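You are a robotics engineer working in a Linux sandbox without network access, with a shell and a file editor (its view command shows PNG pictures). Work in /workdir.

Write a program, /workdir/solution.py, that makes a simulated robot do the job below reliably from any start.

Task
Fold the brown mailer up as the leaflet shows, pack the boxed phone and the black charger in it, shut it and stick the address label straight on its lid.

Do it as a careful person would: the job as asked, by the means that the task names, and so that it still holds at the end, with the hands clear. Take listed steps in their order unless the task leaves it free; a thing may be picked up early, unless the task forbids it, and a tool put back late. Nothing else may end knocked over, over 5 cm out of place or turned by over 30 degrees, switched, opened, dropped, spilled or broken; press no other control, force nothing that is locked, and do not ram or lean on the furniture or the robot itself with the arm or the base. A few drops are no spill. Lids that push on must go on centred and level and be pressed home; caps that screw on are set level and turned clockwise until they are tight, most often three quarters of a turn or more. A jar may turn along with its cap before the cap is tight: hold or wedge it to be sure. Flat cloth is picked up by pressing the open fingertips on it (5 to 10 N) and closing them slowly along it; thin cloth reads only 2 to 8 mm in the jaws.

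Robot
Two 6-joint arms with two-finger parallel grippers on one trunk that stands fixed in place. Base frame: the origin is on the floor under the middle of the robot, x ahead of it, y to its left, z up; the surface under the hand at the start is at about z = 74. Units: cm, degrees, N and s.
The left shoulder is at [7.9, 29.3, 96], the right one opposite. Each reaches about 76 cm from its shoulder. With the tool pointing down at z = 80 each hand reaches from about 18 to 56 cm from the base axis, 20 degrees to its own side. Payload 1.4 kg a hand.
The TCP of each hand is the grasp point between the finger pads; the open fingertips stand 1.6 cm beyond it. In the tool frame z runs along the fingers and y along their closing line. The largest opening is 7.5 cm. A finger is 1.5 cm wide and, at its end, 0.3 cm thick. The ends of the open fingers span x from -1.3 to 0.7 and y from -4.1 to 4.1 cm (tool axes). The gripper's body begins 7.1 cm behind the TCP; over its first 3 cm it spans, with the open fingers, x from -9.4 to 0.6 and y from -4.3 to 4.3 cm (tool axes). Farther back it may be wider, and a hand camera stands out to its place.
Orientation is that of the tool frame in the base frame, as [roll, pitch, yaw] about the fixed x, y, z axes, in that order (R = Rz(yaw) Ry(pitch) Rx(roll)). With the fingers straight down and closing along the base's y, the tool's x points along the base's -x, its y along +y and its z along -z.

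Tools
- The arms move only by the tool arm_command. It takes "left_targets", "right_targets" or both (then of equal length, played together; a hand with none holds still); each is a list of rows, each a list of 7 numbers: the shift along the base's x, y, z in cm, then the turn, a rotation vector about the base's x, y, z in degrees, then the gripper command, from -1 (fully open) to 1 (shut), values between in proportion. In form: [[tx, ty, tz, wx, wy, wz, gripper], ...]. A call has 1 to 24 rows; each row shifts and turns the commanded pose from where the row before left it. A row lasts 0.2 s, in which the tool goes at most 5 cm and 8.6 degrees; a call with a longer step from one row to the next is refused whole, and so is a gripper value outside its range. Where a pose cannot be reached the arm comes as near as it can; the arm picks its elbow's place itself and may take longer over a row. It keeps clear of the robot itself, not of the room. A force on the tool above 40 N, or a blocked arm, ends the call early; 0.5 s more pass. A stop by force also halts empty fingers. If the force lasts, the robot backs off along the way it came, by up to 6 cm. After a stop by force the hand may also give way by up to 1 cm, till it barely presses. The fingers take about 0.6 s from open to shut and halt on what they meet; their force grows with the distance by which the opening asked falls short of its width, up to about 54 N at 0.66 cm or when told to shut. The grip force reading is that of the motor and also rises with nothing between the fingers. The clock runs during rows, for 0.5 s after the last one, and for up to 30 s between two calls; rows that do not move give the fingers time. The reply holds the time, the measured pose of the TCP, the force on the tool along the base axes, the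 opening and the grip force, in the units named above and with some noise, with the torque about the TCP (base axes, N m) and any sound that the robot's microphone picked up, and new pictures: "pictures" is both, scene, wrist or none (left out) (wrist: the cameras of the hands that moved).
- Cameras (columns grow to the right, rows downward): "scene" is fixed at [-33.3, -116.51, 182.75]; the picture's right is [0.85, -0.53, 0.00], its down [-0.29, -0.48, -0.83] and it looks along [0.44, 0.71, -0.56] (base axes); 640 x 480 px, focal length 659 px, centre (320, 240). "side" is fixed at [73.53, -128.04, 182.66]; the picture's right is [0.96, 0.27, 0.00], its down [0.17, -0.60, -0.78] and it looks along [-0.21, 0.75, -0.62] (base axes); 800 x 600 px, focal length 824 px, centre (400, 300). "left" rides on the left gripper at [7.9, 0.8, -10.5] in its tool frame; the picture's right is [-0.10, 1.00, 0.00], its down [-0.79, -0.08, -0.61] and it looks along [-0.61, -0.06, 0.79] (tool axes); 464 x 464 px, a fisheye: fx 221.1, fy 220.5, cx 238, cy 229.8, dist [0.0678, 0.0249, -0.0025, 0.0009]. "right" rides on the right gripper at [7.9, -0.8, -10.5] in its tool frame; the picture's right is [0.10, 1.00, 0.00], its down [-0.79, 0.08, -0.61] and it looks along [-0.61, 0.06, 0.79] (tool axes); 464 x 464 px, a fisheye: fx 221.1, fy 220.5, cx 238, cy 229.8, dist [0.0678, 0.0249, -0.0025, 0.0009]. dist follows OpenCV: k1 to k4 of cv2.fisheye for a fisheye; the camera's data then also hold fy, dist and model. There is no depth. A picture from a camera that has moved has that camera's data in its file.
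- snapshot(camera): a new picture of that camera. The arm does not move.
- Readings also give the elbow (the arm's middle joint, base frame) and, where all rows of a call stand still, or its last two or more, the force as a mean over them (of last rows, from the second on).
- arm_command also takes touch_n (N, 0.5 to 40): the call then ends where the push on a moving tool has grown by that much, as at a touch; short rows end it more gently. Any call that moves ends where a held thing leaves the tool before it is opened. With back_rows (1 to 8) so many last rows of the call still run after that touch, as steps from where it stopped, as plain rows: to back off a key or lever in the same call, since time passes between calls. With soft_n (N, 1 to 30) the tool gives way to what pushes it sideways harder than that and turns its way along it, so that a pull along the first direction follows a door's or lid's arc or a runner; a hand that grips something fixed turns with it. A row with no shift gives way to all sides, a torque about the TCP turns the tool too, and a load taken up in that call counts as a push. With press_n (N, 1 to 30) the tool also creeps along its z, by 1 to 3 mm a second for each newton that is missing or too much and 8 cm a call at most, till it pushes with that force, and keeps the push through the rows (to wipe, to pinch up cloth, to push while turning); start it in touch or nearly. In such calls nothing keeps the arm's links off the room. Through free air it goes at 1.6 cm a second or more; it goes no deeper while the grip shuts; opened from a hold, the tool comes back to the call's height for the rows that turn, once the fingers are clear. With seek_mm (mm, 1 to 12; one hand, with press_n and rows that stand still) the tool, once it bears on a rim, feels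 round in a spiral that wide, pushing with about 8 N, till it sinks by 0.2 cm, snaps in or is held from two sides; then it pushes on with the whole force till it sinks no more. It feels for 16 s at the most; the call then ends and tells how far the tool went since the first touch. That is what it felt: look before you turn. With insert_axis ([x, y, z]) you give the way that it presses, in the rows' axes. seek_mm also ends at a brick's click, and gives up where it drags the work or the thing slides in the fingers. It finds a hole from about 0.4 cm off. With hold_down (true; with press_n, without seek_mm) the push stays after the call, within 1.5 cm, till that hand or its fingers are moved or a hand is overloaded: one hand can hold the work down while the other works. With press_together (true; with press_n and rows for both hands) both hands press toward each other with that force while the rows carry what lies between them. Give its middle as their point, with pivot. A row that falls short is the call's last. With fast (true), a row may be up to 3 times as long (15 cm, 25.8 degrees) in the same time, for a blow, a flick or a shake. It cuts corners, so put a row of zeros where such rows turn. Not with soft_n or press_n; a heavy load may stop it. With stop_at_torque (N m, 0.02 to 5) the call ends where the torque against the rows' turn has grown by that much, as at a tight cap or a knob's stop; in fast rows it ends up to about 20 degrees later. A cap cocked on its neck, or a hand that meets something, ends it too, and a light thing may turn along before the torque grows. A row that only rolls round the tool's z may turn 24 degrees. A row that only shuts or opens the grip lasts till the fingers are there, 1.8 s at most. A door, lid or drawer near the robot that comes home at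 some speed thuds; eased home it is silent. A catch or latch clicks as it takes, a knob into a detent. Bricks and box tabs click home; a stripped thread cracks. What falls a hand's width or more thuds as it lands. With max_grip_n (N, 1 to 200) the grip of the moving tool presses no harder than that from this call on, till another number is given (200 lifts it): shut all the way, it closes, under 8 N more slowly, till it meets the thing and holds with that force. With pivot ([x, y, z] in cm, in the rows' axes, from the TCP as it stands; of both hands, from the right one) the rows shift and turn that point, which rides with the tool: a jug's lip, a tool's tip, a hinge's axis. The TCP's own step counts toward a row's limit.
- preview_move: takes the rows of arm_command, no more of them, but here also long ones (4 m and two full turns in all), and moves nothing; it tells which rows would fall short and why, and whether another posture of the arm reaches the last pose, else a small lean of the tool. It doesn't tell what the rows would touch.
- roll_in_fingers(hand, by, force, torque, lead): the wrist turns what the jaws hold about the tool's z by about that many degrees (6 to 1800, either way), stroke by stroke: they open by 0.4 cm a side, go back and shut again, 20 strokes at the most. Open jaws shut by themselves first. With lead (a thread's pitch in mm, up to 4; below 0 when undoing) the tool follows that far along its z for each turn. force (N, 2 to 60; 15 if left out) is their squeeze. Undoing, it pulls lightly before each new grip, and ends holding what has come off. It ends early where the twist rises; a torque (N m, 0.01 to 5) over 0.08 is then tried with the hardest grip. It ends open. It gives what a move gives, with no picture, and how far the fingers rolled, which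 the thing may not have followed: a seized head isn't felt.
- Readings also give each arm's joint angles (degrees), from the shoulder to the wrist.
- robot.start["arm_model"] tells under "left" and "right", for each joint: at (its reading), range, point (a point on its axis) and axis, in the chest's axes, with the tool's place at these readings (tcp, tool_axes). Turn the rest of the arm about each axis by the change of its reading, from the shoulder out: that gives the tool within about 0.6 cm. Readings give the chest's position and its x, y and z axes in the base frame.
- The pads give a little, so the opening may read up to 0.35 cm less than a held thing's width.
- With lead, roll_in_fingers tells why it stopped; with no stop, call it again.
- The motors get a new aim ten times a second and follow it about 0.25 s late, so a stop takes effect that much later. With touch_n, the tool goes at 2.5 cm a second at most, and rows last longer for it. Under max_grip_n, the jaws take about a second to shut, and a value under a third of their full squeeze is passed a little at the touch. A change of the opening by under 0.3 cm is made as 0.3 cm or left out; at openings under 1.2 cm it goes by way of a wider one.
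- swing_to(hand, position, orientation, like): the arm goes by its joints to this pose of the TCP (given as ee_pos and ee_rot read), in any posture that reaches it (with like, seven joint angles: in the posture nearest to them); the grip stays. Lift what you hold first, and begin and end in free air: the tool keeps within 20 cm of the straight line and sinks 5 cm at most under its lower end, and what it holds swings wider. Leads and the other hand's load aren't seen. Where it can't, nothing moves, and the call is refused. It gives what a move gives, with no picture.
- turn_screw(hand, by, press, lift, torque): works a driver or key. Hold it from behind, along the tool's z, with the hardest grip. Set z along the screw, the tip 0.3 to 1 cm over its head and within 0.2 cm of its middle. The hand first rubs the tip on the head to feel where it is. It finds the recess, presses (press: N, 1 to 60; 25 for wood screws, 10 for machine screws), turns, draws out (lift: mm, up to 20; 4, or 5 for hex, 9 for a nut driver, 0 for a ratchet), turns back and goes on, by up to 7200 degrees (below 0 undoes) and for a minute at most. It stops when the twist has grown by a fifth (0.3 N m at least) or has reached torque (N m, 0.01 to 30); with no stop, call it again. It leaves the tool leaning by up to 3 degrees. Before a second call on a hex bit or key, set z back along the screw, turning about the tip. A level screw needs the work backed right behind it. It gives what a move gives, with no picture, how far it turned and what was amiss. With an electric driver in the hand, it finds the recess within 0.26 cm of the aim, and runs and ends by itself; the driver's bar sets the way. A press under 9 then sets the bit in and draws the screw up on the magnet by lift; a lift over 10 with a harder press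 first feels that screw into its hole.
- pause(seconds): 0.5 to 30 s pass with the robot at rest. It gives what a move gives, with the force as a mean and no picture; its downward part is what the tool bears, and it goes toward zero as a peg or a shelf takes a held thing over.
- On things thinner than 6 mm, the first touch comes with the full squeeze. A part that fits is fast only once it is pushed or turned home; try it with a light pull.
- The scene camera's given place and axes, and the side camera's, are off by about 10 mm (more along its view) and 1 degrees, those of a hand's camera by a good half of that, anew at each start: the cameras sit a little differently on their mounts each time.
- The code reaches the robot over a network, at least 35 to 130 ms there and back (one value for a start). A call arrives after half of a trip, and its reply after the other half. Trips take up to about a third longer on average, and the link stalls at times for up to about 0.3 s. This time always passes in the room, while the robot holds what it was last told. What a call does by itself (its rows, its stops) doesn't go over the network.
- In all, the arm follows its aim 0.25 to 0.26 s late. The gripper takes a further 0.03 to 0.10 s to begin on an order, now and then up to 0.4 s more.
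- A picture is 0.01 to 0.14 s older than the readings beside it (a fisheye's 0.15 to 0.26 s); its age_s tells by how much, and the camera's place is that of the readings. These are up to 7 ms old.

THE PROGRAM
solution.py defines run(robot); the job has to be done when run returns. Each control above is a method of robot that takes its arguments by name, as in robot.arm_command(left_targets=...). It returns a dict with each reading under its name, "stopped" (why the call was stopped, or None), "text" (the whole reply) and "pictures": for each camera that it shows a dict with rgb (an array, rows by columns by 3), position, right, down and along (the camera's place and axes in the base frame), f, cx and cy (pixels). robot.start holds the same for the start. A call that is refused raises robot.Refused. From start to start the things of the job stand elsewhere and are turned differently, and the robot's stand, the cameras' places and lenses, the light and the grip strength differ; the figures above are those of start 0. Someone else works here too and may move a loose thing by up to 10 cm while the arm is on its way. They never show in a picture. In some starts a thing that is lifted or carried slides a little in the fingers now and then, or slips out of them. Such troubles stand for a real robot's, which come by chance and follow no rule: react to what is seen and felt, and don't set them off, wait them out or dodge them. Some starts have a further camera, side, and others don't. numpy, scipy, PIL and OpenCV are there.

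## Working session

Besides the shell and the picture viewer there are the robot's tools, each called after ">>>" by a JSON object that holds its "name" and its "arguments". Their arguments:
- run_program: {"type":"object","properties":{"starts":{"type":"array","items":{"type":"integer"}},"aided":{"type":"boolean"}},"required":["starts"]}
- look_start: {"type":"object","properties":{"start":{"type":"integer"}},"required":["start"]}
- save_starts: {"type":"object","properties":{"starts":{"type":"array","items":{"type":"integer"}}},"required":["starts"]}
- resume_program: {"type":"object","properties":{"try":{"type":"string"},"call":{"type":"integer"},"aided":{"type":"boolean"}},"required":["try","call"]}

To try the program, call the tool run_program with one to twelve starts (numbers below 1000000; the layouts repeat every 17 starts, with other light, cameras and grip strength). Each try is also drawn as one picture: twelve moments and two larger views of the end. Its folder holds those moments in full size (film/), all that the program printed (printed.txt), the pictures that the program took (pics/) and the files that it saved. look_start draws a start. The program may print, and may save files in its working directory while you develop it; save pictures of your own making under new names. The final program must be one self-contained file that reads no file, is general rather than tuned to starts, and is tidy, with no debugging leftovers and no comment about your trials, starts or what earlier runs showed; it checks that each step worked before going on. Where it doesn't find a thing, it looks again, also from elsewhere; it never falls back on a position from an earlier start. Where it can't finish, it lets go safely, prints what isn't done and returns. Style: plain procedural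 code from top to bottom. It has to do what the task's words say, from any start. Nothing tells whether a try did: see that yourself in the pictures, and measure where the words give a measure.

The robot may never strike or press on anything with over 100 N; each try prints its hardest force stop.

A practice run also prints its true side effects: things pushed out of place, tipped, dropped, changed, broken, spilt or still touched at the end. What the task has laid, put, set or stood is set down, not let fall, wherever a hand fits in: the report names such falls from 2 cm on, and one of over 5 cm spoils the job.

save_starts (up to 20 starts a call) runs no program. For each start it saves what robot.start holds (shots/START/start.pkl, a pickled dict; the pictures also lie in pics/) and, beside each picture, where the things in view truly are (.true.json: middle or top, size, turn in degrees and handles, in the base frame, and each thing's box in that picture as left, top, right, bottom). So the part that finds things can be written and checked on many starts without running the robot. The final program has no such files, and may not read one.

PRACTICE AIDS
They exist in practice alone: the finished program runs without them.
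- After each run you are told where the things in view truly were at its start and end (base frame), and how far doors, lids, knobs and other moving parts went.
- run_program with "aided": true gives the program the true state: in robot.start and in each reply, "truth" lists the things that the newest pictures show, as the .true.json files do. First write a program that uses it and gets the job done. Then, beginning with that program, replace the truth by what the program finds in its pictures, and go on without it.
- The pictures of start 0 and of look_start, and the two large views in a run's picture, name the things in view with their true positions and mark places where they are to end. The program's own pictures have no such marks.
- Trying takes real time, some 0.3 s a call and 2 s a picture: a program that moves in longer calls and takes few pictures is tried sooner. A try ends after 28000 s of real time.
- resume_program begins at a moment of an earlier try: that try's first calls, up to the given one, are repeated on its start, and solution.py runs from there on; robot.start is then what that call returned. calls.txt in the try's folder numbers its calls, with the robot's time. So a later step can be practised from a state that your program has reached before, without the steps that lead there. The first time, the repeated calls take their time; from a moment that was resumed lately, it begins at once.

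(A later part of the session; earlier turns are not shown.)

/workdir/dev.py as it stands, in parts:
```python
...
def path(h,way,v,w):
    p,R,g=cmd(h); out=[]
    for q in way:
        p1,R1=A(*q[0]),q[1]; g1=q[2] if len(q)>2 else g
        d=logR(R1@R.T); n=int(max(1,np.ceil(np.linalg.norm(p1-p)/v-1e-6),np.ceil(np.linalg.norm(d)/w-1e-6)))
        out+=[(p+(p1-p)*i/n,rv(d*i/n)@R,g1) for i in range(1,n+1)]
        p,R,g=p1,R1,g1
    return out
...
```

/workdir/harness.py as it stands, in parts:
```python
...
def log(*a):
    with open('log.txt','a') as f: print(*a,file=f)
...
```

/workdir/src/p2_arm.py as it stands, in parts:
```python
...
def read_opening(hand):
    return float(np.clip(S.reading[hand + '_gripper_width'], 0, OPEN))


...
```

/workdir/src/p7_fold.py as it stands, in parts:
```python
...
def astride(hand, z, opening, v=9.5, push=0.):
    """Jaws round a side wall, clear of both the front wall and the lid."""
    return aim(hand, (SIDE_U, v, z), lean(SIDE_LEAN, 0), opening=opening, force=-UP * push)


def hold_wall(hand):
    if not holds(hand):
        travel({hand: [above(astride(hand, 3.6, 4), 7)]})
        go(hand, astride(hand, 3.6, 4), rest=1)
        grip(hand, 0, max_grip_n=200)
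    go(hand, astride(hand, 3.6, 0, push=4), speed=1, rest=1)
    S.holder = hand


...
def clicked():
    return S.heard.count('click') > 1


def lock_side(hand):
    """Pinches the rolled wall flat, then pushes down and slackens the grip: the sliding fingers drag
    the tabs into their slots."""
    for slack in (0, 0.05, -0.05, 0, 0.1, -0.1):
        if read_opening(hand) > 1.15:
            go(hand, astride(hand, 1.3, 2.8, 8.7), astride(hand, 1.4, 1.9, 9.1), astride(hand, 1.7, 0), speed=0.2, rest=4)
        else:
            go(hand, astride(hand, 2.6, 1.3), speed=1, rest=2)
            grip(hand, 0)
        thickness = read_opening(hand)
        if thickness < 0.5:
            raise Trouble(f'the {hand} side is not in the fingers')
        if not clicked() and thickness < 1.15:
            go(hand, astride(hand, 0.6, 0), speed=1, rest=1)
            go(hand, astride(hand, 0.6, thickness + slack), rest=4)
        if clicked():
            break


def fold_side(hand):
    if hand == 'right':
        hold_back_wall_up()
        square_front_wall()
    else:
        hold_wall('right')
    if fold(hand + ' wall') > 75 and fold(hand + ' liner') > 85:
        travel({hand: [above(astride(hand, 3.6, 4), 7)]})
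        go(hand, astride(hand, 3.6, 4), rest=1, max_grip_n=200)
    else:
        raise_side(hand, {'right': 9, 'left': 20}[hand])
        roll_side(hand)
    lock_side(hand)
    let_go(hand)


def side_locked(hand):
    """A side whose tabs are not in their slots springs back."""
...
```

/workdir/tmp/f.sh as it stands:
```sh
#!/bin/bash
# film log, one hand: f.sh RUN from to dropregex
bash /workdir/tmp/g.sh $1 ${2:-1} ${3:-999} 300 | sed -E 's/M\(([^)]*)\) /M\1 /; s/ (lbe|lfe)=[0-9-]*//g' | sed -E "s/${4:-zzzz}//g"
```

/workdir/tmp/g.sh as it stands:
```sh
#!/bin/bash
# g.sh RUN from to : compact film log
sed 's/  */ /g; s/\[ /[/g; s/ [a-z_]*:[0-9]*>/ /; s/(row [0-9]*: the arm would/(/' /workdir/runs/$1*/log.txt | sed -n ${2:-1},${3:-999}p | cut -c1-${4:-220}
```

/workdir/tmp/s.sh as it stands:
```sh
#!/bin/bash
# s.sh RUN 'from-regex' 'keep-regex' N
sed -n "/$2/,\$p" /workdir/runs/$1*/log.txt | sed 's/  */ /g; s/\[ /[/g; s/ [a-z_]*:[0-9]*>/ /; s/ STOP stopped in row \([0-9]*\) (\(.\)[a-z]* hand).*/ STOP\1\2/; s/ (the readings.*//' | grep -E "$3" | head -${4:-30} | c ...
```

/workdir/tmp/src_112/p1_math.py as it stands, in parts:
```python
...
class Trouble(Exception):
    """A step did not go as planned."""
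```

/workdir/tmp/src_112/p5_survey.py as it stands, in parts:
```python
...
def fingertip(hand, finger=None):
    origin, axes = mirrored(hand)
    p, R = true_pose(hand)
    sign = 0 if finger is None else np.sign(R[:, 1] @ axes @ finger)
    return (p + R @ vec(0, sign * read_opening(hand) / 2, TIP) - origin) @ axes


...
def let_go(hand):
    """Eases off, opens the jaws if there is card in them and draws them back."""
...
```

>>> {"name": "resume_program", "arguments": {"try": "119_start109", "call": 284, "aided": true}}

```text
start 109: the program ran to its end; ended at 470 s after 39 calls; force stops 0; side effects: parcel left back ear is still touched; parcel right side is still touched; parcel right inner is still touched; picture: runs/121_start109/film.png
truly, at the start (base frame, cm): brown mailer middle [28.9, 8.1, 74.1], turned -71.0 degrees; boxed phone middle [52.8, -14.0, 74.8], turned 10.0 degrees; brown mailer inside top [29.3, 8.3, 74.3], turned -71.0 degrees; black charger middle [28.2, -22.0, 75.0], turned 24.0 degrees; address label middle [35.3, 43.9, 81.5], turned -55.0 degrees; brown mailer left back ear middle [33.1, 22.1, 74.1], turned to 0.0 degrees (shut 90.0, open 0.0); brown mailer back wall middle [37.1, 11.0, 74.1], turned to -0.0 degrees (shut 90.0, open 0.0); brown mailer left lid wing middle [41.5, 24.2, 74.1], turned to 0.0 degrees (shut 90.0, open 0.0); brown mailer lid middle [45.1, 13.7, 74.1], turned to -0.0 degrees (shut 90.0, open 0.0); brown mailer left outer wall middle [24.7, 20.5, 74.1], turned to -0.0 degrees (shut 90.0, open 0.0); brown mailer left wall top middle [23.5, 23.9, 74.1], turned to 0.0 degrees (shut 90.0, open 0.0); brown mailer right front ear middle [24.7, -5.9, 74.1], turned to -0.0 degrees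 (shut 90.0, open 0.0); brown mailer left inner wall middle [22.3, 27.2, 74.1], turned to 0.0 degrees (shut 90.0, open 0.0); brown mailer right wall top middle [34.3, -7.6, 74.1], turned to 0.0 degrees (shut 90.0, open 0.0); brown mailer right outer wall middle [33.2, -4.3, 74.1], turned to -0.0 degrees (shut 90.0, open 0.0); brown mailer right inner wall middle [35.5, -11.0, 74.1], turned to 0.0 degrees (shut 90.0, open 0.0)
truly, at the end (base frame, cm): brown mailer middle [39.4, 1.5, 74.2], turned -93.0 degrees; boxed phone middle [54.3, -17.9, 74.8], turned 1.0 degrees; brown mailer inside top [39.8, 1.4, 74.3], turned -93.0 degrees; black charger middle [50.5, -26.8, 75.0], turned 1.0 degrees; address label middle [35.3, 43.9, 81.5], turned -55.0 degrees; brown mailer right front ear middle [35.9, -7.9, 77.3], turned to 89.5 degrees (shut 90.0, open 0.0); brown mailer right outer wall middle [38.9, -8.4, 77.4], turned to 89.8 degrees (shut 90.0, open 0.0); brown mailer right inner wall middle [38.9, -7.7, 77.6], turned to 99.0 degrees (shut 90.0, open 0.0); brown mailer left back ear middle [42.8, 10.6, 77.2], turned to 94.3 degrees (shut 90.0, open 0.0); brown mailer right wall top middle [38.9, -8.0, 80.7], turned to 81.4 degrees (shut 90.0, open 0.0); brown mailer left front ear middle [36.8, 11.4, 77.3], turned to 81.7 degrees (shut 90.0, open 0.0); brown mailer left outer wall middle [40.0, 14.5, 74.2], turned to 0.4 degrees (shut 90.0, open 0.0); brown mailer left lid wing middle [45.2, 12.3, 85.9], turned to 0.0 degrees (shut 90.0, open 0.0); brown mailer left wall top middle [40.2, 18.1, 74.2], turned to 0.8 degrees (shut 90.0, open 0.0); brown mailer back wall middle [44.7, 1.2, 77.4], turned to 90.8 degrees (shut 90.0, open 0.0); brown mailer front wall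 middle [34.0, 1.7, 77.4], turned to 90.2 degrees (shut 90.0, open 0.0)
truly, parts that move: brown mailer left back ear turns from 90 (shut) to 0 (open) degrees: 0 at the start, 0 to 95.5 on the way, 94.3 at the end; brown mailer back wall turns from 90 (shut) to 0 (open) degrees: -0 at the start, -0 to 90.9 on the way, 90.8 at the end; brown mailer left lid wing turns from 90 (shut) to 0 (open) degrees: 0 at the start, 0 to 0 on the way, 0 at the end; brown mailer lid turns from 90 (shut) to 0 (open) degrees: -0 at the start, -0 to -0 on the way, -0 at the end; brown mailer left outer wall turns from 90 (shut) to 0 (open) degrees: -0 at the start, -0 to 0.6 on the way, 0.4 at the end; brown mailer left wall top turns from 90 (shut) to 0 (open) degrees: 0 at the start, 0 to 0.8 on the way, 0.8 at the end; brown mailer right front ear turns from 90 (shut) to 0 (open) degrees: -0 at the start, -0 to 89.5 on the way, 89.5 at the end; brown mailer left inner wall turns from 90 (shut) to 0 (open) degrees: 0 at the start, 0 to 0 on the way, 0 at the end
end roll the left side in M(39.4,1.5,-3,t0) bw=91 fw=90 lbe=94 lfe=82 rbe=90 rfe=90 riw=99 row=90 rwt=81
```

```bash
cd /workdir; bash tmp/f.sh 121 1 100 'L\[[^R]*| (bw|rbe|rfe)=[0-9]*' | cut -c1-170
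```

```text
at 284
resumed 11 59.2
#285 R[-0.2 8.6 2.3] w1.33 g4 F[3 3 0] M39.5,2.0,-3,t0 fw=90 riw=103 row=90 rwt=71
#287 R[-0.6 8.8 2.5] w1.33 g3 F[4 4 -3] M39.3,1.8,-4,t0 fw=90 riw=104 row=90 rwt=71
#289 R[-0.6 8.8 2.5] w1.22 g5 F[4 2 -2] M39.2,1.8,-4,t0 fw=90 riw=106 row=90 rwt=70
#291 R[-0.7 8.9 2.1] w1.22 g4 F[0 1 5] M39.2,1.8,-4,t0 fw=90 riw=106 row=90 rwt=70
#293 R[-0.9 8.9 1.6] w1.22 g6 F[1 1 8] M39.2,1.8,-4,t0 fw=90 riw=106 row=90 rwt=70
#295 R[-1.6 9. 0.3] w1.22 g4 F[3 3 6] M39.2,1.8,-4,t0 fw=90 riw=108 row=90 rwt=70
#297 R[-1.3 9. 0.5] w0.95 g5 F[-1 0 -5] M39.2,1.8,-4,t0 fw=90 riw=110 row=90 rwt=70
#299 R[-1.3 9.1 0.5] w1.44 g1 F[0 1 -1] M39.2,1.8,-4,t0 fw=90 riw=109 row=90 rwt=69
#301 R[-1.2 9.1 0.5] w0.84 g51 F[0 1 0] M39.3,1.6,-3,t0 fw=90 riw=110 row=90 rwt=70
#303 R[-1.2 9.3 1.7] w1.25 g1 F[1 1 -2] M39.3,1.6,-3,t0 fw=90 riw=109 row=90 rwt=69
#305 R[-1.2 9.3 2.4] w1.25 g1 F[-1 -1 -2] M39.3,1.5,-3,t0 fw=90 riw=109 row=90 rwt=69
#307 R[-1.2 9.3 2.5] w0.87 g24 F[2 0 -1] M39.3,1.5,-3,t0 fw=90 riw=110 row=90 rwt=70
#309 R[-1.3 9.3 2.2] w0.87 g23 F[-1 1 10] M39.3,1.5,-3,t0 fw=90 riw=110 row=90 rwt=70
#311 R[-1.4 9.3 2.1] w0.87 g23 F[-2 0 14] M39.3,1.5,-3,t0 fw=90 riw=110 row=90 rwt=70
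#313 R[-1.5 9.3 1.9] w0.87 g24 F[-2 0 20] M39.3,1.5,-3,t0 fw=90 riw=108 row=90 rwt=72
#315 R[-1.8 9.4 1.6] w0.91 g24 F[-3 0 25] click, click M39.3,1.5,-3,t0 fw=90 riw=99 row=90 rwt=81
#317 R[-1.2 9.3 2.1] w0.91 g24 F[-4 -1 11] M39.3,1.5,-3,t0 fw=90 riw=99 row=90 rwt=81
#319 R[-1. 9.4 1.1] w1.48 g0 F[0 0 1] M39.3,1.5,-3,t0 fw=90 riw=98 row=90 rwt=81
#321 R[-1. 9.3 1.1] w0.84 g51 F[0 0 2] M39.3,1.5,-3,t0 fw=90 riw=99 row=90 rwt=81
```

```bash
cd /workdir; python - <<'E'
import re
p='src/p7_fold.py'; s=open(p).read()
a=s.index('def lock_side'); b=s.index('def fold_side')
s=s[:a]+'''def lock_side(hand):
    """Pinches the rolled wall flat, takes it anew with a lighter grip and pushes down: the inner finger
    drags the tabs into their slots."""
    for squeeze in (20, 26, 16, 20, 32):
        if read_opening(hand) > 1.15:
            go(hand, astride(hand, 1.3, 2.8, 8.7), astride(hand, 1.4, 1.9, 9.1), astride(hand, 1.7, 0),
               speed=0.2, rest=4, max_grip_n=200)
        if read_opening(hand) < 0.5:
            raise Trouble(f'the {hand} side is not in the fingers')
        if read_opening(hand) < 1.15 and not clicked():
            go(hand, astride(hand, 1.9, 1.3), rest=2)
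            go(hand, astride(hand, 1.9, 0), rest=5, max_grip_n=squeeze)
            for push in (12, 19, 24, 28):
                if not clicked() and fingertip(hand)[2] > 0.8:
                    go(hand, astride(hand, 1.7, 0, push=push), speed=1, rest=1)
            go(hand, astride(hand, 1.7, 0), speed=1.5, rest=1)
        if clicked():
            break


'''+s[b:]
s=s.replace("go(hand, astride(hand, 3.6, 4), rest=1, max_grip_n=200)\n    else","go(hand, astride(hand, 3.6, 4), rest=1)\n    else")
open(p,'w').write(s)
E
cat > solution.py <<'E'
import sys; sys.path.insert(0,'/workdir')
import harness
from harness import *
def lead():
    hand='right'; S.heard=''
    lock_side(hand); let_go(hand); log(side_locked(hand))
def run(robot):
    harness.run(robot, until=11, resume='119_start109', film=(10,11), at=284, lead=lead)
E
```

```text
(no output)
```

>>> {"name": "resume_program", "arguments": {"try": "119_start109", "call": 284, "aided": true}}

```text
start 109: the program ran to its end; ended at 514 s after 84 calls; force stops 0; side effects: none; picture: runs/122_start109/film.png
truly, at the start (base frame, cm): brown mailer middle [28.9, 8.1, 74.1], turned -71.0 degrees; boxed phone middle [52.8, -14.0, 74.8], turned 10.0 degrees; brown mailer inside top [29.3, 8.3, 74.3], turned -71.0 degrees; black charger middle [28.2, -22.0, 75.0], turned 24.0 degrees; address label middle [35.3, 43.9, 81.5], turned -55.0 degrees; brown mailer left back ear middle [33.1, 22.1, 74.1], turned to 0.0 degrees (shut 90.0, open 0.0); brown mailer back wall middle [37.1, 11.0, 74.1], turned to -0.0 degrees (shut 90.0, open 0.0); brown mailer left lid wing middle [41.5, 24.2, 74.1], turned to 0.0 degrees (shut 90.0, open 0.0); brown mailer lid middle [45.1, 13.7, 74.1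], turned to -0.0 degrees (shut 90.0, open 0.0); brown mailer left outer wall middle [24.7, 20.5, 74.1], turned to -0.0 degrees (shut 90.0, open 0.0); brown mailer left wall top middle [23.5, 23.9, 74.1], turned to 0.0 degrees (shut 90.0, open 0.0); brown mailer right front ear middle [24.7, -5.9, 74.1], turned to -0.0 degrees (shut 90.0, open 0.0); brown mailer left inner wall middle [22.3, 27.2, 74.1], turned to 0.0 degrees (shut 90.0, open 0.0); brown mailer right wall top middle [34.3, -7.6, 74.1], turned to 0.0 degrees (shut 90.0, open 0.0); brown mailer right outer wall middle [33.2, -4.3, 74.1], turned to -0.0 degrees (shut 90.0, open 0.0); brown mailer right inner wall middle [35.5, -11.0, 74.1], turned to 0.0 degrees (shut 90.0, open 0.0)
truly, at the end (base frame, cm): brown mailer middle [39.7, 1.4, 74.1], turned -93.0 degrees; boxed phone middle [54.3, -17.9, 74.8], turned 1.0 degrees; brown mailer inside top [40.1, 1.4, 74.3], turned -93.0 degrees; black charger middle [50.5, -26.8, 75.0], turned 1.0 degrees; address label middle [35.3, 43.9, 81.5], turned -55.0 degrees; brown mailer right wall top middle [39.2, -8.1, 80.7], turned to 80.8 degrees (shut 90.0, open 0.0); brown mailer right front ear middle [36.2, -8.0, 77.3], turned to 89.5 degrees (shut 90.0, open 0.0); brown mailer right inner wall middle [39.2, -7.8, 77.6], turned to 98.5 degrees (shut 90.0, open 0.0); brown mailer right outer wall middle [39.2, -8.5, 77.4], turned to 89.6 degrees (shut 90.0, open 0.0); brown mailer right lid wing middle [44.7, -10.0, 85.9], turned to 0.1 degrees (shut 90.0, open 0.0); brown mailer front wall middle [34.3, 1.7, 77.4], turned to 89.1 degrees (shut 90.0, open 0.0); brown mailer left lid wing middle [45.8, 12.2, 85.9], turned to 0.0 degrees (shut 90.0, open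 0.0); brown mailer lid middle [45.3, 1.1, 85.9], turned to -0.3 degrees (shut 90.0, open 0.0); brown mailer left wall top middle [40.2, 10.9, 80.7], turned to 80.3 degrees (shut 90.0, open 0.0); brown mailer tuck flap middle [45.3, 1.1, 94.0], turned to 0.2 degrees (shut 90.0, open 0.0); brown mailer back wall middle [45.2, 1.1, 77.4], turned to 89.5 degrees (shut 90.0, open 0.0)
truly, parts that move: brown mailer left back ear turns from 90 (shut) to 0 (open) degrees: 0 at the start, 0 to 96.1 on the way, 89.5 at the end; brown mailer back wall turns from 90 (shut) to 0 (open) degrees: -0 at the start, -0 to 91 on the way, 89.5 at the end; brown mailer left lid wing turns from 90 (shut) to 0 (open) degrees: 0 at the start, 0 to 0 on the way, 0 at the end; brown mailer lid turns from 90 (shut) to 0 (open) degrees: -0 at the start, -0.5 to -0 on the way, -0.3 at the end; brown mailer left outer wall turns from 90 (shut) to 0 (open) degrees: -0 at the start, -0 to 90.2 on the way, 89.6 at the end; brown mailer left wall top turns from 90 (shut) to 0 (open) degrees: 0 at the start, 0 to 98.9 on the way, 80.3 at the end; brown mailer right front ear turns from 90 (shut) to 0 (open) degrees: -0 at the start, -0 to 89.5 on the way, 89.5 at the end; brown mailer left inner wall turns from 90 (shut) to 0 (open) degrees: 0 at the start, 0 to 101.7 on the way, 99 at the end
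end pack the phone M(39.7,1.4,-3,t0) bw=90 fw=89 lbe=90 lfe=90 liw=99 low=90 lwt=80 rbe=90 rfe=90 riw=98 row=90 rwt=81
```

```bash
cd /workdir; bash tmp/f.sh 122 1 100 ' (bw|rbe|rfe|row|low)=[0-9]*' | grep -E 'lock|roll|LOOK|==|True|False' | cut -c1-190
```

```text
#285 lock_side:315 L[2.2 10.1 3.3] w0.23 g51 F[-1 3 9] R[-0.2 8.6 2.3] w1.33 g4 F[2 2 2] M39.5,2.0,-3,t0 fw=90 riw=103 rwt=71
#287 lock_side:316 L[2.2 10.1 3.3] w0.23 g51 F[0 2 8] R[-0.2 8.7 2.3] w0.87 g24 F[1 2 2] M39.5,2.0,-3,t0 fw=90 riw=110 rwt=70
#289 lock_side:319 L[2.2 10.1 3.3] w0.23 g51 F[0 1 7] R[-0.4 8.7 2. ] w0.87 g24 F[0 2 14] M39.5,2.0,-3,t0 fw=90 riw=110 rwt=70
#291 lock_side:319 L[2.2 10.1 3.3] w0.23 g51 F[-1 2 7] R[-0.7 8.9 1.6] w0.87 g24 F[0 2 20] M39.5,2.0,-3,t0 fw=90 riw=109 rwt=72
#293 lock_side:319 L[2.2 10.1 3.3] w0.23 g51 F[-1 3 6] R[-0.9 8.9 1.3] w0.91 g25 F[-2 0 25] click, click M39.5,2.0,-3,t0 fw=90 riw=100 rwt=80
#295 lock_side:320 L[2.2 10.1 3.3] w0.23 g51 F[-1 2 8] R[-0.2 8.8 2.1] w0.91 g25 F[0 0 3] M39.5,2.0,-3,t0 fw=90 riw=100 rwt=80
 LOOK 38.3,1.1,-4 z-0.0 m0.61 1s bk=90 fw=92 rl=98 rr=79 rw=92 | T M39.5,2.0,-3,t0 fw=90 riw=99 rwt=80
True
== 11 roll the left side in @313
#336 roll_side:293 L[-1.5 7.6 4.6] w6.16 g1 F[1 0 -1] R[-0.8 9.6 3.4] w0.87 g51 F[0 0 10] M39.7,1.7,-3,t0 fw=90 liw=10 lwt=89 riw=100 rwt=81
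#338 roll_side:297 L[-0.4 8. 2.8] w3.91 g0 F[-2 1 2] R[-0.8 9.7 3.4] w0.87 g51 F[0 0 10] M39.7,1.6,-3,t0 fw=90 liw=44 lwt=99 riw=100 rwt=81
#340 lock_side:310 L[-0.2 9.3 2.3] w0.87 g51 F[0 -2 4] R[-0.8 9.9 3.4] w0.87 g51 F[0 0 11] M39.7,1.4,-3,t0 fw=89 liw=102 lwt=79 riw=100 rwt=81
#342 lock_side:315 L[-0.3 9.3 2.2] w1.25 g0 F[0 0 0] R[-0.8 9.9 3.4] w0.87 g51 F[-1 0 11] M39.7,1.4,-3,t0 fw=89 liw=100 lwt=79 riw=100 rwt=81
#344 lock_side:316 L[-0.3 9.2 2.2] w0.87 g26 F[1 -1 3] R[-0.8 9.9 3.4] w0.87 g51 F[0 0 11] M39.7,1.4,-3,t0 fw=89 liw=101 lwt=80 riw=100 rwt=81
#346 lock_side:319 L[-0.5 9.3 2. ] w0.87 g26 F[0 -1 16] R[-0.8 9.9 3.4] w0.87 g51 F[0 0 10] M39.7,1.4,-3,t0 fw=89 liw=101 lwt=80 riw=100 rwt=81
#348 lock_side:319 L[-0.7 9.4 1.8] w0.87 g26 F[-2 -1 22] R[-0.8 9.9 3.4] w0.87 g51 F[0 0 11] click, click M39.7,1.4,-3,t0 fw=89 liw=100 lwt=80 riw=100 rwt=81
#350 lock_side:320 L[-0.3 9.3 2.2] w0.87 g26 F[-2 0 4] R[-0.8 9.9 3.4] w0.87 g51 F[-1 0 12] M39.7,1.4,-3,t0 fw=89 liw=100 lwt=80 riw=100 rwt=81
 LOOK 38.4,0.8,-4 z-0.0 m0.59 1s bk=89 fw=91 ll=99 lr=80 lw=90 rl=98 rr=82 rw=90 | T M39.7,1.4,-3,t0 fw=89 liw=99 lwt=80 riw=100 rwt=81
```

```bash
cd /workdir; bash tmp/s.sh 112_start104 '== 12' '.' 22 230; ls runs/112_start104/ runs/112_start104/film | head -40
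```

```text
== 12 pack the phone @315
#316 park:77 L[-2.8 36.6 20.5] w0.00 g46 F[1 -1 1] 
#317 spot:82 R[8.1 24.6 20.1] w0.00 g45 F[-4 0 -2] 
 LOOK find phone 0.9 [53.2 -30.1] 0 | T [52.6, -30.0, 74.8] 0.0 0
#319 pick:126 R[13.1 24.4 11.4] w7.51 g0 F[-1 -1 0] 
 LOOK find phone 0.89 [53.3 -30.1] 0 | T [52.6, -30.0, 74.8] 0.0 0
#321 pick:135 R[14. 24.5 4.9] w7.51 g0 F[-1 0 -1] 
#322 pick:136 R[13.9 24.5 0.7] w7.51 g0 F[1 0 0] 
#323 pick:137 R[13.9 24.5 0.6] w5.74 g58 F[-1 0 1] 
#324 pick:139 R[12.7 24.5 1.3] w5.74 g59 F[-1 0 -3] 
#325 carry:147 R[13. 24.5 4.3] w5.74 g59 F[-1 1 -3] 
#326 carry:149 R[-1.2 22.1 5.7] w5.74 g59 F[3 0 -2] 
#327 pack:19 R[-0.9 0. 10.3] w5.74 g59 F[-4 -3 -1] click, click 
#328 pack:22 R[0.1 -1.9 6.9] w5.74 g59 F[-7 -8 27] 
#329 pack:24 R[0.4 -0.2 1.6] w6.44 g0 F[0 0 2] 
#330 pack:25 R[-1.8 0.1 10.9] w6.44 g0 F[0 0 -2] 
#331 rise:43 L[-3. 36.5 20.5] w0.00 g46 F[0 0 -1] R[-2. 0.2 12.8] w6.44 g0 F[-3 -2 -1] 
#332 look:65 L[-2.9 16.9 19.7] w0.00 g45 F[-2 2 0] R[-3. 17. 18.4] w0.00 g46 F[2 1 1] 
#335 look:65 L[-5.6 19.7 22.2] w0.00 g46 F[1 -2 0] R[-6. 20. 21.7] w0.00 g45 F[1 1 2] 
#338 look:65 L[-0.1 18.9 21.4] w0.00 g45 F[-3 0 -2] R[-0.5 19.2 21. ] w0.00 g45 F[-4 0 -1] 
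Trouble trying to pack the phone: the mailer was not found
#341 park:77 L[-3.1 36.5 20. ] w0.00 g45 F[2 0 1] 
runs/112_start104/:
calls.txt
film
film.png
log.txt
marks.pkl
pics
printed.txt
rows.pkl
small.pkl
solution.py
views.pkl

runs/112_start104/film:
00_0s.png
01_38s.png
02_65s.png
03_102s.png
04_128s.png
05_182s.png
06_227s.png
07_318s.png
08_398s.png
09_556s.png
10_655s.png
11_758s.png
```

```bash
cd /workdir; cat > solution.py <<'E'
import sys; sys.path.insert(0,'/workdir')
import harness
from harness import *
def run(robot):
    harness.run(robot, until=12, resume='112_start104', film=(12,), split=(3,'carry:149','pack:19'))
E
grep -n 'go(' src/p6_handle.py | sed -n 1,6p
```

```text
136:    go('right', pose, speed=1.5, rest=1)
139:    go('right', shifted(pose, UP * 3, 0), speed=1.5)
147:    go('right', above(S.command['right'], max(height - fingertip('right')[2], 0)), speed=1.5, rest=2)
149:    go('right', above(pose, height + sag), rest=1)
155:    go('right', above(pose, 3), rest=1)
158:    go('right', pose, speed=1., rest=2)
```

>>> {"name": "resume_program", "arguments": {"try": "112_start104", "call": 315, "aided": true}}

```text
start 104: the program ran to its end; ended at 755 s after 174 calls; force stops 2, the hardest at 40 N; side effects: none; picture: runs/123_start104/film.png
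truly, at the start (base frame, cm): brown mailer middle [29.8, 4.7, 74.1], turned -93.0 degrees; boxed phone middle [43.1, -32.0, 74.8], turned 93.0 degrees; brown mailer inside top [30.2, 4.7, 74.3], turned -93.0 degrees; black charger middle [24.7, -30.6, 75.0], turned 38.0 degrees; address label middle [39.6, 27.2, 81.5], turned -55.0 degrees; brown mailer right inner wall middle [28.8, -15.5, 74.1], turned to 0.0 degrees (shut 90.0, open 0.0); brown mailer right wall top middle [29.0, -12.0, 74.1], turned to 0.0 degrees (shut 90.0, open 0.0); brown mailer right outer wall middle [29.2, -8.4, 74.1], turned to -0.0 degrees (shut 90.0, open 0.0); brown mailer right back ear middle [37.7, -7.6, 74.1], turned to 0.0 degrees (shut 90.0, open 0.0); brown mailer front wall middle [21.1, 5.1, 74.1], turned to 0.0 degrees (shut 90.0, open 0.0); brown mailer right front ear middle [20.7, -6.8, 74.1], turned to -0.0 degrees (shut 90.0, open 0.0); brown mailer right lid wing middle [46.4, -7.2, 74.1], turned to 0.0 degrees (shut 90.0, open 0.0); brown mailer left front ear middle [21.8, 17.0, 74.1], turned to -0.0 degrees (shut 90.0, open 0.0); brown mailer left outer wall middle [30.4, 17.8, 74.1], turned to -0.0 degrees (shut 90.0, open 0.0); brown mailer back wall middle [38.4, 4.3, 74.1], turned to -0.0 degrees (shut 90.0, open 0.0); brown mailer left wall top middle [30.5, 21.4, 74.1], turned to 0.0 degrees (shut 90.0, open 0.0)
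truly, at the end (base frame, cm): brown mailer middle [34.7, 9.8, 74.1], turned -144.0 degrees; boxed phone middle [33.7, -13.9, 74.8], turned 90.0 degrees; brown mailer inside top [34.9, 9.5, 74.3], turned -144.0 degrees; black charger middle [35.9, -35.8, 75.0], turned 0.0 degrees; address label middle [39.6, 27.2, 81.7], turned -55.0 degrees; brown mailer back wall middle [37.9, 5.5, 77.4], turned to 90.3 degrees (shut 90.0, open 0.0); brown mailer right back ear middle [28.7, 1.8, 77.2], turned to 89.5 degrees (shut 90.0, open 0.0); brown mailer right lid wing middle [27.8, 0.4, 85.6], turned to 2.9 degrees (shut 90.0, open 0.0); brown mailer lid middle [36.9, 6.8, 85.6], turned to 17.8 degrees (shut 90.0, open 0.0); brown mailer right inner wall middle [27.3, 4.5, 77.4], turned to 87.5 degrees (shut 90.0, open 0.0); brown mailer right outer wall middle [26.7, 4.1, 77.4], turned to 89.6 degrees (shut 90.0, open 0.0); brown mailer right wall top middle [27.0, 4.3, 80.6], turned to 91.9 degrees (shut 90.0, open 0.0); label feeder middle [42.6, 29.3, 77.7], turned -55.0 degrees; brown mailer tuck flap middle [35.4, 8.9, 93.4], turned to 0.2 degrees (shut 90.0, open 0.0); brown mailer left inner wall middle [42.1, 15.2, 77.5], turned to 96.0 degrees (shut 90.0, open 0.0); brown mailer front wall middle [31.5, 14.2, 77.4], turned to 89.6 degrees (shut 90.0, open 0.0)
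truly, parts that move: brown mailer right inner wall turns from 90 (shut) to 0 (open) degrees: 0 at the start, -0.1 to 110.4 on the way, 87.5 at the end; brown mailer right wall top turns from 90 (shut) to 0 (open) degrees: 0 at the start, -0.1 to 98.3 on the way, 91.9 at the end; brown mailer right outer wall turns from 90 (shut) to 0 (open) degrees: -0 at the start, -0.8 to 90.4 on the way, 89.6 at the end; brown mailer right back ear turns from 90 (shut) to 0 (open) degrees: 0 at the start, 0 to 172 on the way, 89.5 at the end; brown mailer front wall turns from 90 (shut) to 0 (open) degrees: 0 at the start, 0 to 160.6 on the way, 89.6 at the end; brown mailer right front ear turns from 90 (shut) to 0 (open) degrees: -0 at the start, -75.8 to 172.1 on the way, 89.5 at the end; brown mailer right lid wing turns from 90 (shut) to 0 (open) degrees: 0 at the start, 0 to 14.3 on the way, 2.9 at the end; brown mailer left front ear turns from 90 (shut) to 0 (open) degrees: -0 at the start, -75.8 to 172.1 on the way, 89.5 at the end
Trouble trying to pack the phone: the mailer was not found
Trouble trying to pack the phone: the mailer was not found
Trouble trying to pack the phone: the mailer was not found
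Trouble trying to pack the phone: the phone is not in the fingers
TROUBLE pack the phone strict
end pack the phone M(34.7,9.8,-54,t0) bw=90 fw=90 l=18 lbe=90 lfe=90 liw=96 low=90 lwt=83 rbe=90 rfe=90 riw=88 row=90 rwt=92
```

```bash
cd /workdir; bash tmp/f.sh 123 1 100 'L\[[^R]*| (bw|rbe|rfe|row|low|lbe|lfe)=[0-9]*' | cut -c1-190; ls runs/123*/pics | head -50 | tr '\n' ' '
```

```text
resumed 12 0.0
== 12 pack the phone @316
#317 park:77 R[-4. 9.6 12. ] w3.96 g0 F[1 -1 -1] M39.0,-5.8,0,t0 fw=88 liw=99 lwt=80 riw=104 rwt=76
#319 spot:82 R[8.2 24.6 20.2] w0.00 g45 F[-4 -1 -1] M39.0,-5.8,0,t0 fw=88 liw=99 lwt=80 riw=104 rwt=76
 LOOK find phone 0.9 [53.1 -30.1] 0 | T [52.6, -30.0, 74.8] 0.0 0
#322 pick:126 R[13. 24.4 11.4] w7.51 g0 F[-4 0 -1] M39.0,-5.8,0,t0 fw=88 liw=99 lwt=80 riw=104 rwt=76
 LOOK find phone 0.89 [53.3 -30. ] 0 | T [52.6, -30.0, 74.8] 0.0 0
#325 pick:135 R[14.1 24.4 4.8] w7.51 g0 F[0 0 1] M39.0,-5.8,0,t0 fw=88 liw=99 lwt=80 riw=104 rwt=76
#327 pick:136 R[14. 24.5 0.7] w7.51 g0 F[0 0 0] M39.0,-5.8,0,t0 fw=88 liw=99 lwt=80 riw=104 rwt=76
#329 pick:137 R[13.9 24.5 0.6] w5.74 g59 F[-1 0 1] M39.0,-5.8,0,t0 fw=88 liw=99 lwt=80 riw=104 rwt=76
#331 pick:139 R[12.8 24.4 1.5] w5.74 g59 F[4 0 -4] M39.0,-5.8,0,t0 fw=88 liw=99 lwt=80 riw=104 rwt=76
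#333 carry:147 R[13. 24.4 4.2] w5.74 g59 F[-1 0 -3] M39.0,-5.8,0,t0 fw=88 liw=99 lwt=80 riw=104 rwt=76
#335 carry:149 R[9.6 23.9 4.8] w5.74 g59 F[6 1 -2] M39.0,-5.8,0,t0 fw=88 liw=99 lwt=80 riw=104 rwt=76
#337 carry:149 R[6. 23.3 5.1] w5.74 g59 F[4 0 -2] M39.0,-5.8,0,t0 fw=88 liw=99 lwt=80 riw=104 rwt=76
#339 carry:149 R[2.5 22.7 5.5] w5.74 g58 F[3 0 -2] M36.9,-4.8,-12,t0 fw=88 liw=99 lwt=80 riw=104 rwt=76
#341 carry:149 R[-1.1 22.1 5.8] w5.74 g59 F[3 1 -2] M34.5,-4.8,-28,t0 fw=88 liw=99 lwt=80 riw=104 rwt=76
#343 carry:149 R[-1.1 22.1 5.7] w5.74 g59 F[2 1 -1] M34.5,-4.8,-28,t0 fw=88 liw=99 lwt=80 riw=104 rwt=76
#345 pack:19 R[-1.6 17.9 10.2] w5.74 g58 F[-2 -1 -2] M34.5,-4.7,-28,t0 fw=88 liw=99 lwt=80 riw=104 rwt=76
#347 pack:19 R[-1.3 9. 10.3] w5.74 g58 F[-4 -2 -1] click, click M34.9,3.0,-32,t0 fw=89 liw=99 lwt=80 riw=103 rwt=76
#349 pack:19 R[-1. 0.2 10.3] w5.74 g59 F[-3 -4 -1] M35.7,11.8,-36,t0 fw=89 liw=99 lwt=80 riw=103 rwt=76
#351 pack:19 R[-1. 0.1 10.3] w5.74 g59 F[-2 -3 -2] M35.7,11.8,-36,t0 fw=89 liw=99 lwt=80 riw=103 rwt=76
#353 pack:22 R[0.2 -1.9 6.8] w5.74 g59 F[-6 -9 27] M35.9,13.4,-28,t0 fw=89 l=18 liw=99 lwt=81 riw=103 rlw=14 rwt=76
#355 pack:24 R[0.5 -0.4 1.8] w6.44 g1 F[0 0 1] M34.7,14.1,-35,t0 fw=89 l=19 liw=99 lwt=83 riw=87 rwt=92
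#357 pack:25 R[-1.8 0.2 10.9] w6.44 g0 F[1 0 -1] M34.7,14.1,-35,t0 fw=89 l=19 liw=99 lwt=83 riw=87 rwt=92
#359 rise:43 R[-2. 0.4 12.9] w6.44 g0 F[1 0 -1] 
#360 look:65 R[-3.1 17. 18.5] w0.00 g45 F[2 2 1] M35.9,11.6,-38,t6 fw=90 l=19 liw=99 lwt=83 riw=87 rwt=92
#364 look:65 R[-5.9 19.9 21.7] w0.00 g45 F[2 -1 1] M35.9,11.6,-38,t0 fw=90 l=18 liw=96 lwt=83 riw=87 rwt=92
#368 look:65 R[-0.6 19.2 21.1] w0.00 g46 F[-3 -1 -1] M35.9,11.6,-39,t6 fw=90 l=18 liw=96 lwt=83 riw=87 rwt=92
Trouble trying to pack the phone: the mailer was not found
#372 park:77 R[-0.6 19.2 21.1] w0.00 g45 F[-1 -1 -1] M36.0,11.7,-40,t0 fw=90 l=19 liw=96 lwt=83 riw=87 rwt=92
#374 spot:82 R[-5. 22. 20.] w0.00 g45 F[2 1 1] M36.0,11.7,-40,t0 fw=90 l=19 liw=96 lwt=83 riw=87 rwt=92
 LOOK find phone 0.92 [39.8 -4.5] 77 | T [39.4, -4.1, 74.8] 77.0 0
#377 pick:126 R[0.2 -0.5 11.6] w7.45 g0 F[-2 -2 0] M36.0,11.7,-40,t0 fw=90 l=19 liw=96 lwt=83 riw=87 rwt=92
 LOOK find phone 0.9 [39.9 -3.8] 78 | T [39.4, -4.1, 74.8] 77.0 0
#380 pick:135 R[0.8 -1.8 4.8] w7.45 g0 F[0 0 1] M36.0,11.7,-40,t0 fw=90 l=19 liw=96 lwt=83 riw=87 rwt=92
#382 pick:136 R[0.8 -1.9 0.7] w7.45 g0 F[1 -1 1] M35.5,12.1,-41,t0 fw=90 l=21 liw=96 lwt=83 riw=87 rwt=92
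#384 pick:137 R[0.8 -1.9 0.6] w5.74 g59 F[0 -1 3] M35.5,12.1,-41,t0 fw=90 l=21 liw=96 lwt=83 riw=87 rwt=92
#386 pick:139 R[-0.3 -1.2 1.8] w5.74 g60 F[0 0 -3] M35.5,12.1,-41,t0 fw=90 l=21 liw=96 lwt=83 riw=87 rwt=92
#388 carry:147 R[0. -1.4 4.1] w5.74 g59 F[-1 1 -3] M35.5,12.1,-41,t0 fw=90 l=21 liw=96 lwt=83 riw=87 rwt=92
#390 carry:149 R[-0.4 7.3 4.9] w5.74 g59 F[3 2 -2] M35.5,12.1,-41,t0 fw=90 l=21 liw=96 lwt=83 riw=87 rwt=92
#392 carry:149 R[-0.8 16. 5.4] w5.74 g59 F[1 1 -2] M35.5,12.1,-41,t0 fw=90 l=21 liw=96 lwt=83 riw=87 rwt=92
#394 carry:149 R[-1.4 21.9 5.6] w5.74 g59 F[3 0 -2] M35.5,12.1,-41,t0 fw=90 l=21 liw=96 lwt=83 riw=87 rwt=92
#396 pack:19 R[-1.6 17.9 10.3] w5.74 g59 F[1 -1 -2] M35.5,12.1,-41,t0 fw=90 l=21 liw=96 lwt=83 riw=87 rwt=92
#398 pack:19 R[-1.4 8.9 10.4] w5.74 g59 F[0 0 0] M35.5,12.1,-41,t0 fw=90 l=21 liw=96 lwt=83 riw=87 rwt=92
#400 pack:19 R[-1.1 0. 10.4] w5.74 g59 F[-2 -2 -2] M35.5,12.1,-41,t0 fw=90 l=21 liw=96 lwt=83 riw=87 rwt=92
#402 pack:19 R[-1.1 -0. 10.4] w5.74 g59 F[-2 -1 -1] M35.5,12.1,-41,t0 fw=90 l=21 liw=96 lwt=83 riw=87 rwt=92
#404 pack:22 R[0.6 -0.3 1.6] w5.74 g59 F[0 1 0] M35.4,12.2,-42,t0 fw=90 l=21 liw=96 lwt=83 riw=87 rwt=92
#406 pack:24 R[0.7 -0.3 1.6] w6.44 g0 F[0 0 0] M35.3,12.3,-43,t0 fw=90 l=21 liw=96 lwt=83 riw=87 rwt=92
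#408 pack:25 R[-1.8 0.2 10.9] w6.44 g0 F[1 0 -2] M35.3,12.3,-43,t0 fw=90 l=21 liw=96 lwt=83 riw=87 rwt=92
#410 rise:43 R[-2.1 0.3 13.1] w6.44 g0 F[-1 -1 -1] 
#411 look:65 R[-3. 16.9 18.6] w0.00 g45 F[1 0 0] M35.8,8.6,-48,t0 fw=90 l=19 liw=96 lwt=83 riw=87 rwt=92
#415 look:65 R[-6. 19.9 21.8] w0.00 g45 F[2 1 0] M35.8,8.6,-48,t0 fw=90 l=19 liw=96 lwt=83 riw=87 rwt=92
#419 look:65 R[-0.6 19.3 21. ] w0.00 g46 F[-2 -1 -1] M35.8,8.6,-48,t0 fw=90 l=19 liw=96 lwt=83 riw=87 rwt=92
Trouble trying to pack the phone: the mailer was not found
#423 park:77 R[-0.5 19.2 21. ] w0.00 g46 F[-3 0 0] M35.8,8.6,-48,t0 fw=90 l=19 liw=96 lwt=83 riw=87 rwt=92
#425 spot:82 R[-5.2 21.9 19.9] w0.00 g45 F[2 1 1] M35.8,8.6,-48,t0 fw=90 l=19 liw=96 lwt=83 riw=87 rwt=92
 LOOK find phone 0.92 [39.6 -6. ] -89 | T [39.3, -5.7, 74.8] 91.0 0
#428 pick:126 R[0.3 1. 11.5] w7.49 g0 F[-2 -2 0] M35.8,8.6,-48,t0 fw=90 l=19 liw=96 lwt=83 riw=87 rwt=92
 LOOK find phone 0.89 [39.7 -5.4] -89 | T [39.3, -5.7, 74.8] 91.0 0
#431 pick:135 R[0.7 -0.5 4.9] w7.47 g0 F[0 0 1] M35.8,8.6,-48,t0 fw=90 l=21 liw=96 lwt=83 riw=87 rwt=92
#433 pick:136 R[0.6 -0.5 0.8] w7.47 g0 F[-2 -1 2] M35.0,9.5,-52,t0 fw=90 l=22 liw=96 lwt=83 riw=87 rwt=92
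#435 pick:137 R[0.6 -0.5 0.7] w5.74 g59 F[0 0 2] M35.0,9.6,-52,t0 fw=90 l=21 liw=96 lwt=83 riw=87 rwt=92
#437 pick:139 R[-0.5 0.2 1.8] w5.74 g60 F[0 0 -4] M35.0,9.6,-52,t0 fw=90 l=21 liw=96 lwt=83 riw=87 rwt=92
#439 carry:147 R[-0.3 0.1 4.2] w5.74 g58 F[1 0 -2] M35.0,9.6,-52,t0 fw=90 l=21 liw=96 lwt=83 riw=87 rwt=92
#441 carry:149 R[-0.6 8.2 4.9] w5.74 g59 F[3 2 -2] M35.0,9.6,-52,t0 fw=90 l=21 liw=96 lwt=83 riw=87 rwt=92
#443 carry:149 R[-1.1 16.5 5.3] w5.74 g59 F[0 0 -2] M35.0,9.6,-52,t0 fw=90 l=21 liw=96 lwt=83 riw=87 rwt=92
#445 carry:149 R[-1.2 22. 5.6] w5.74 g59 F[2 0 -2] M35.0,9.6,-52,t0 fw=90 l=21 liw=96 lwt=83 riw=87 rwt=92
#447 pack:19 R[-1.6 17.9 10.3] w5.74 g59 F[-1 0 -1] M35.0,9.6,-52,t0 fw=90 l=21 liw=96 lwt=83 riw=87 rwt=92
#449 pack:19 R[-1.4 9. 10.4] w5.74 g59 F[-4 -2 -2] M35.0,9.6,-52,t0 fw=90 l=21 liw=96 lwt=83 riw=87 rwt=92
#451 pack:19 R[-1.1 0.1 10.5] w5.74 g59 F[-3 -2 -1] M35.0,9.6,-52,t0 fw=90 l=21 liw=96 lwt=83 riw=87 rwt=92
#453 pack:19 R[-1.1 0. 10.5] w5.74 g59 F[-2 -2 -2] M35.0,9.6,-52,t0 fw=90 l=21 liw=96 lwt=83 riw=87 rwt=92
#455 pack:22 R[0.6 -0.2 1.7] w5.74 g59 F[0 0 0] M34.9,9.7,-53,t0 fw=90 l=21 liw=96 lwt=83 riw=87 rwt=92
#457 pack:24 R[0.6 -0.2 1.7] w6.44 g0 F[0 1 0] M34.7,9.8,-54,t0 fw=90 l=21 liw=96 lwt=83 riw=87 rwt=92
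#459 pack:25 R[-1.8 0.2 11. ] w6.44 g0 F[2 0 -2] M34.7,9.8,-54,t0 fw=90 l=21 liw=96 lwt=83 riw=87 rwt=92
#461 rise:43 R[-2. 0.4 13.1] w6.44 g0 F[0 0 -1] 
#462 look:65 R[-3.1 17. 18.6] w0.00 g45 F[1 0 0] M34.7,9.8,-54,t4 fw=90 l=19 liw=96 lwt=83 riw=87 rwt=92
#466 look:65 R[-6.1 19.9 21.9] w0.00 g45 F[2 0 1] M34.7,9.8,-54,t0 fw=90 l=18 liw=96 lwt=83 riw=87 rwt=92
#470 look:65 R[-0.6 19.2 21.1] w0.00 g46 F[-2 -1 -1] M34.7,9.8,-54,t1 fw=90 l=18 liw=96 lwt=83 riw=87 rwt=92
Trouble trying to pack the phone: the mailer was not found
#474 park:77 R[-0.5 19.1 21.2] w0.00 g45 F[-2 -1 0] M34.7,9.8,-54,t0 fw=90 l=18 liw=96 lwt=83 riw=87 rwt=92
#476 spot:82 R[-5.1 21.8 20. ] w0.00 g46 F[3 0 1] M34.7,9.8,-54,t0 fw=90 l=18 liw=96 lwt=83 riw=87 rwt=92
 LOOK find phone 0.92 [39.6 -6.2] -90 | T [39.3, -5.8, 74.8] 90.0 0
#479 pick:126 R[0.2 1.4 11.6] w7.51 g0 F[-2 -2 0] M34.7,9.8,-54,t0 fw=90 l=18 liw=96 lwt=83 riw=88 rwt=92
 LOOK find phone 0.91 [39.8 -5.6] -89 | T [39.3, -5.8, 74.8] 90.0 0
#482 pick:135 R[0.7 -0.2 5. ] w7.51 g0 F[0 0 1] M34.7,9.8,-54,t0 fw=90 l=18 liw=96 lwt=83 riw=88 rwt=92
#484 pick:136 R[0.5 -0.2 0.7] w7.51 g0 F[0 0 2] M34.7,9.8,-54,t0 fw=90 l=18 liw=96 lwt=83 riw=88 rwt=92
#486 pick:137 R[0.5 -0.1 0.6] w0.00 g45 F[0 -2 0] M34.7,9.8,-54,t0 fw=90 l=18 liw=96 lwt=83 riw=88 rwt=92
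#488 pick:139 R[-0.1 0.3 2.4] w0.00 g45 F[2 1 -1] M34.7,9.8,-54,t0 fw=90 l=18 liw=96 lwt=83 riw=88 rwt=92
Trouble trying to pack the phone: the phone is not in the fingers
TROUBLE strict run:124|carry_out:75|attempt:66|<lambda>:83|<genexpr>:83
364_side.json 364_side.png 366_side.json 366_side.png 367_right.json 367_right.png 369_side.json 369_side.png 370_right.json 370_right.png 372_side.json 372_side.png 374_side.json 374_side.png 376_side.json 376_side.png 378_side.json 378_side.png 380_side.json 380_side.png 382_side.json 382_side.png 384_side.json 384_side.png 386_side.json 386_side.png 388_side.json 388_side.png 390_side.json 390_side.png 392_side.json 392_side.png 394_side.json 394_side.png 396_side.json 396_side.png 398_side.json 398_side.png 400_side.json 400_side.png 403_side.json 403_side.png 405_side.json 405_side.png 408_side.json 408_side.png 409_left.json 409_left.png 410_right.json 410_right.png 
```

View /workdir/runs/123_start104/pics/340_side.png

```text
The path /workdir/runs/123_start104/pics/340_side.png does not exist. Please provide a valid path.
```

```bash
cd /workdir; ls runs/123*/pics/*.png | wc -l; ls runs/123*/pics/*.png | sed -n '1,3p;$p'; ls runs/123*/film
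```

```text
98
runs/123_start104/pics/364_side.png
runs/123_start104/pics/366_side.png
runs/123_start104/pics/367_right.png
runs/123_start104/pics/542_side.png
00_0s.png
01_38s.png
02_65s.png
03_102s.png
04_144s.png
05_182s.png
06_253s.png
07_318s.png
08_443s.png
09_611s.png
10_678s.png
11_755s.png
```

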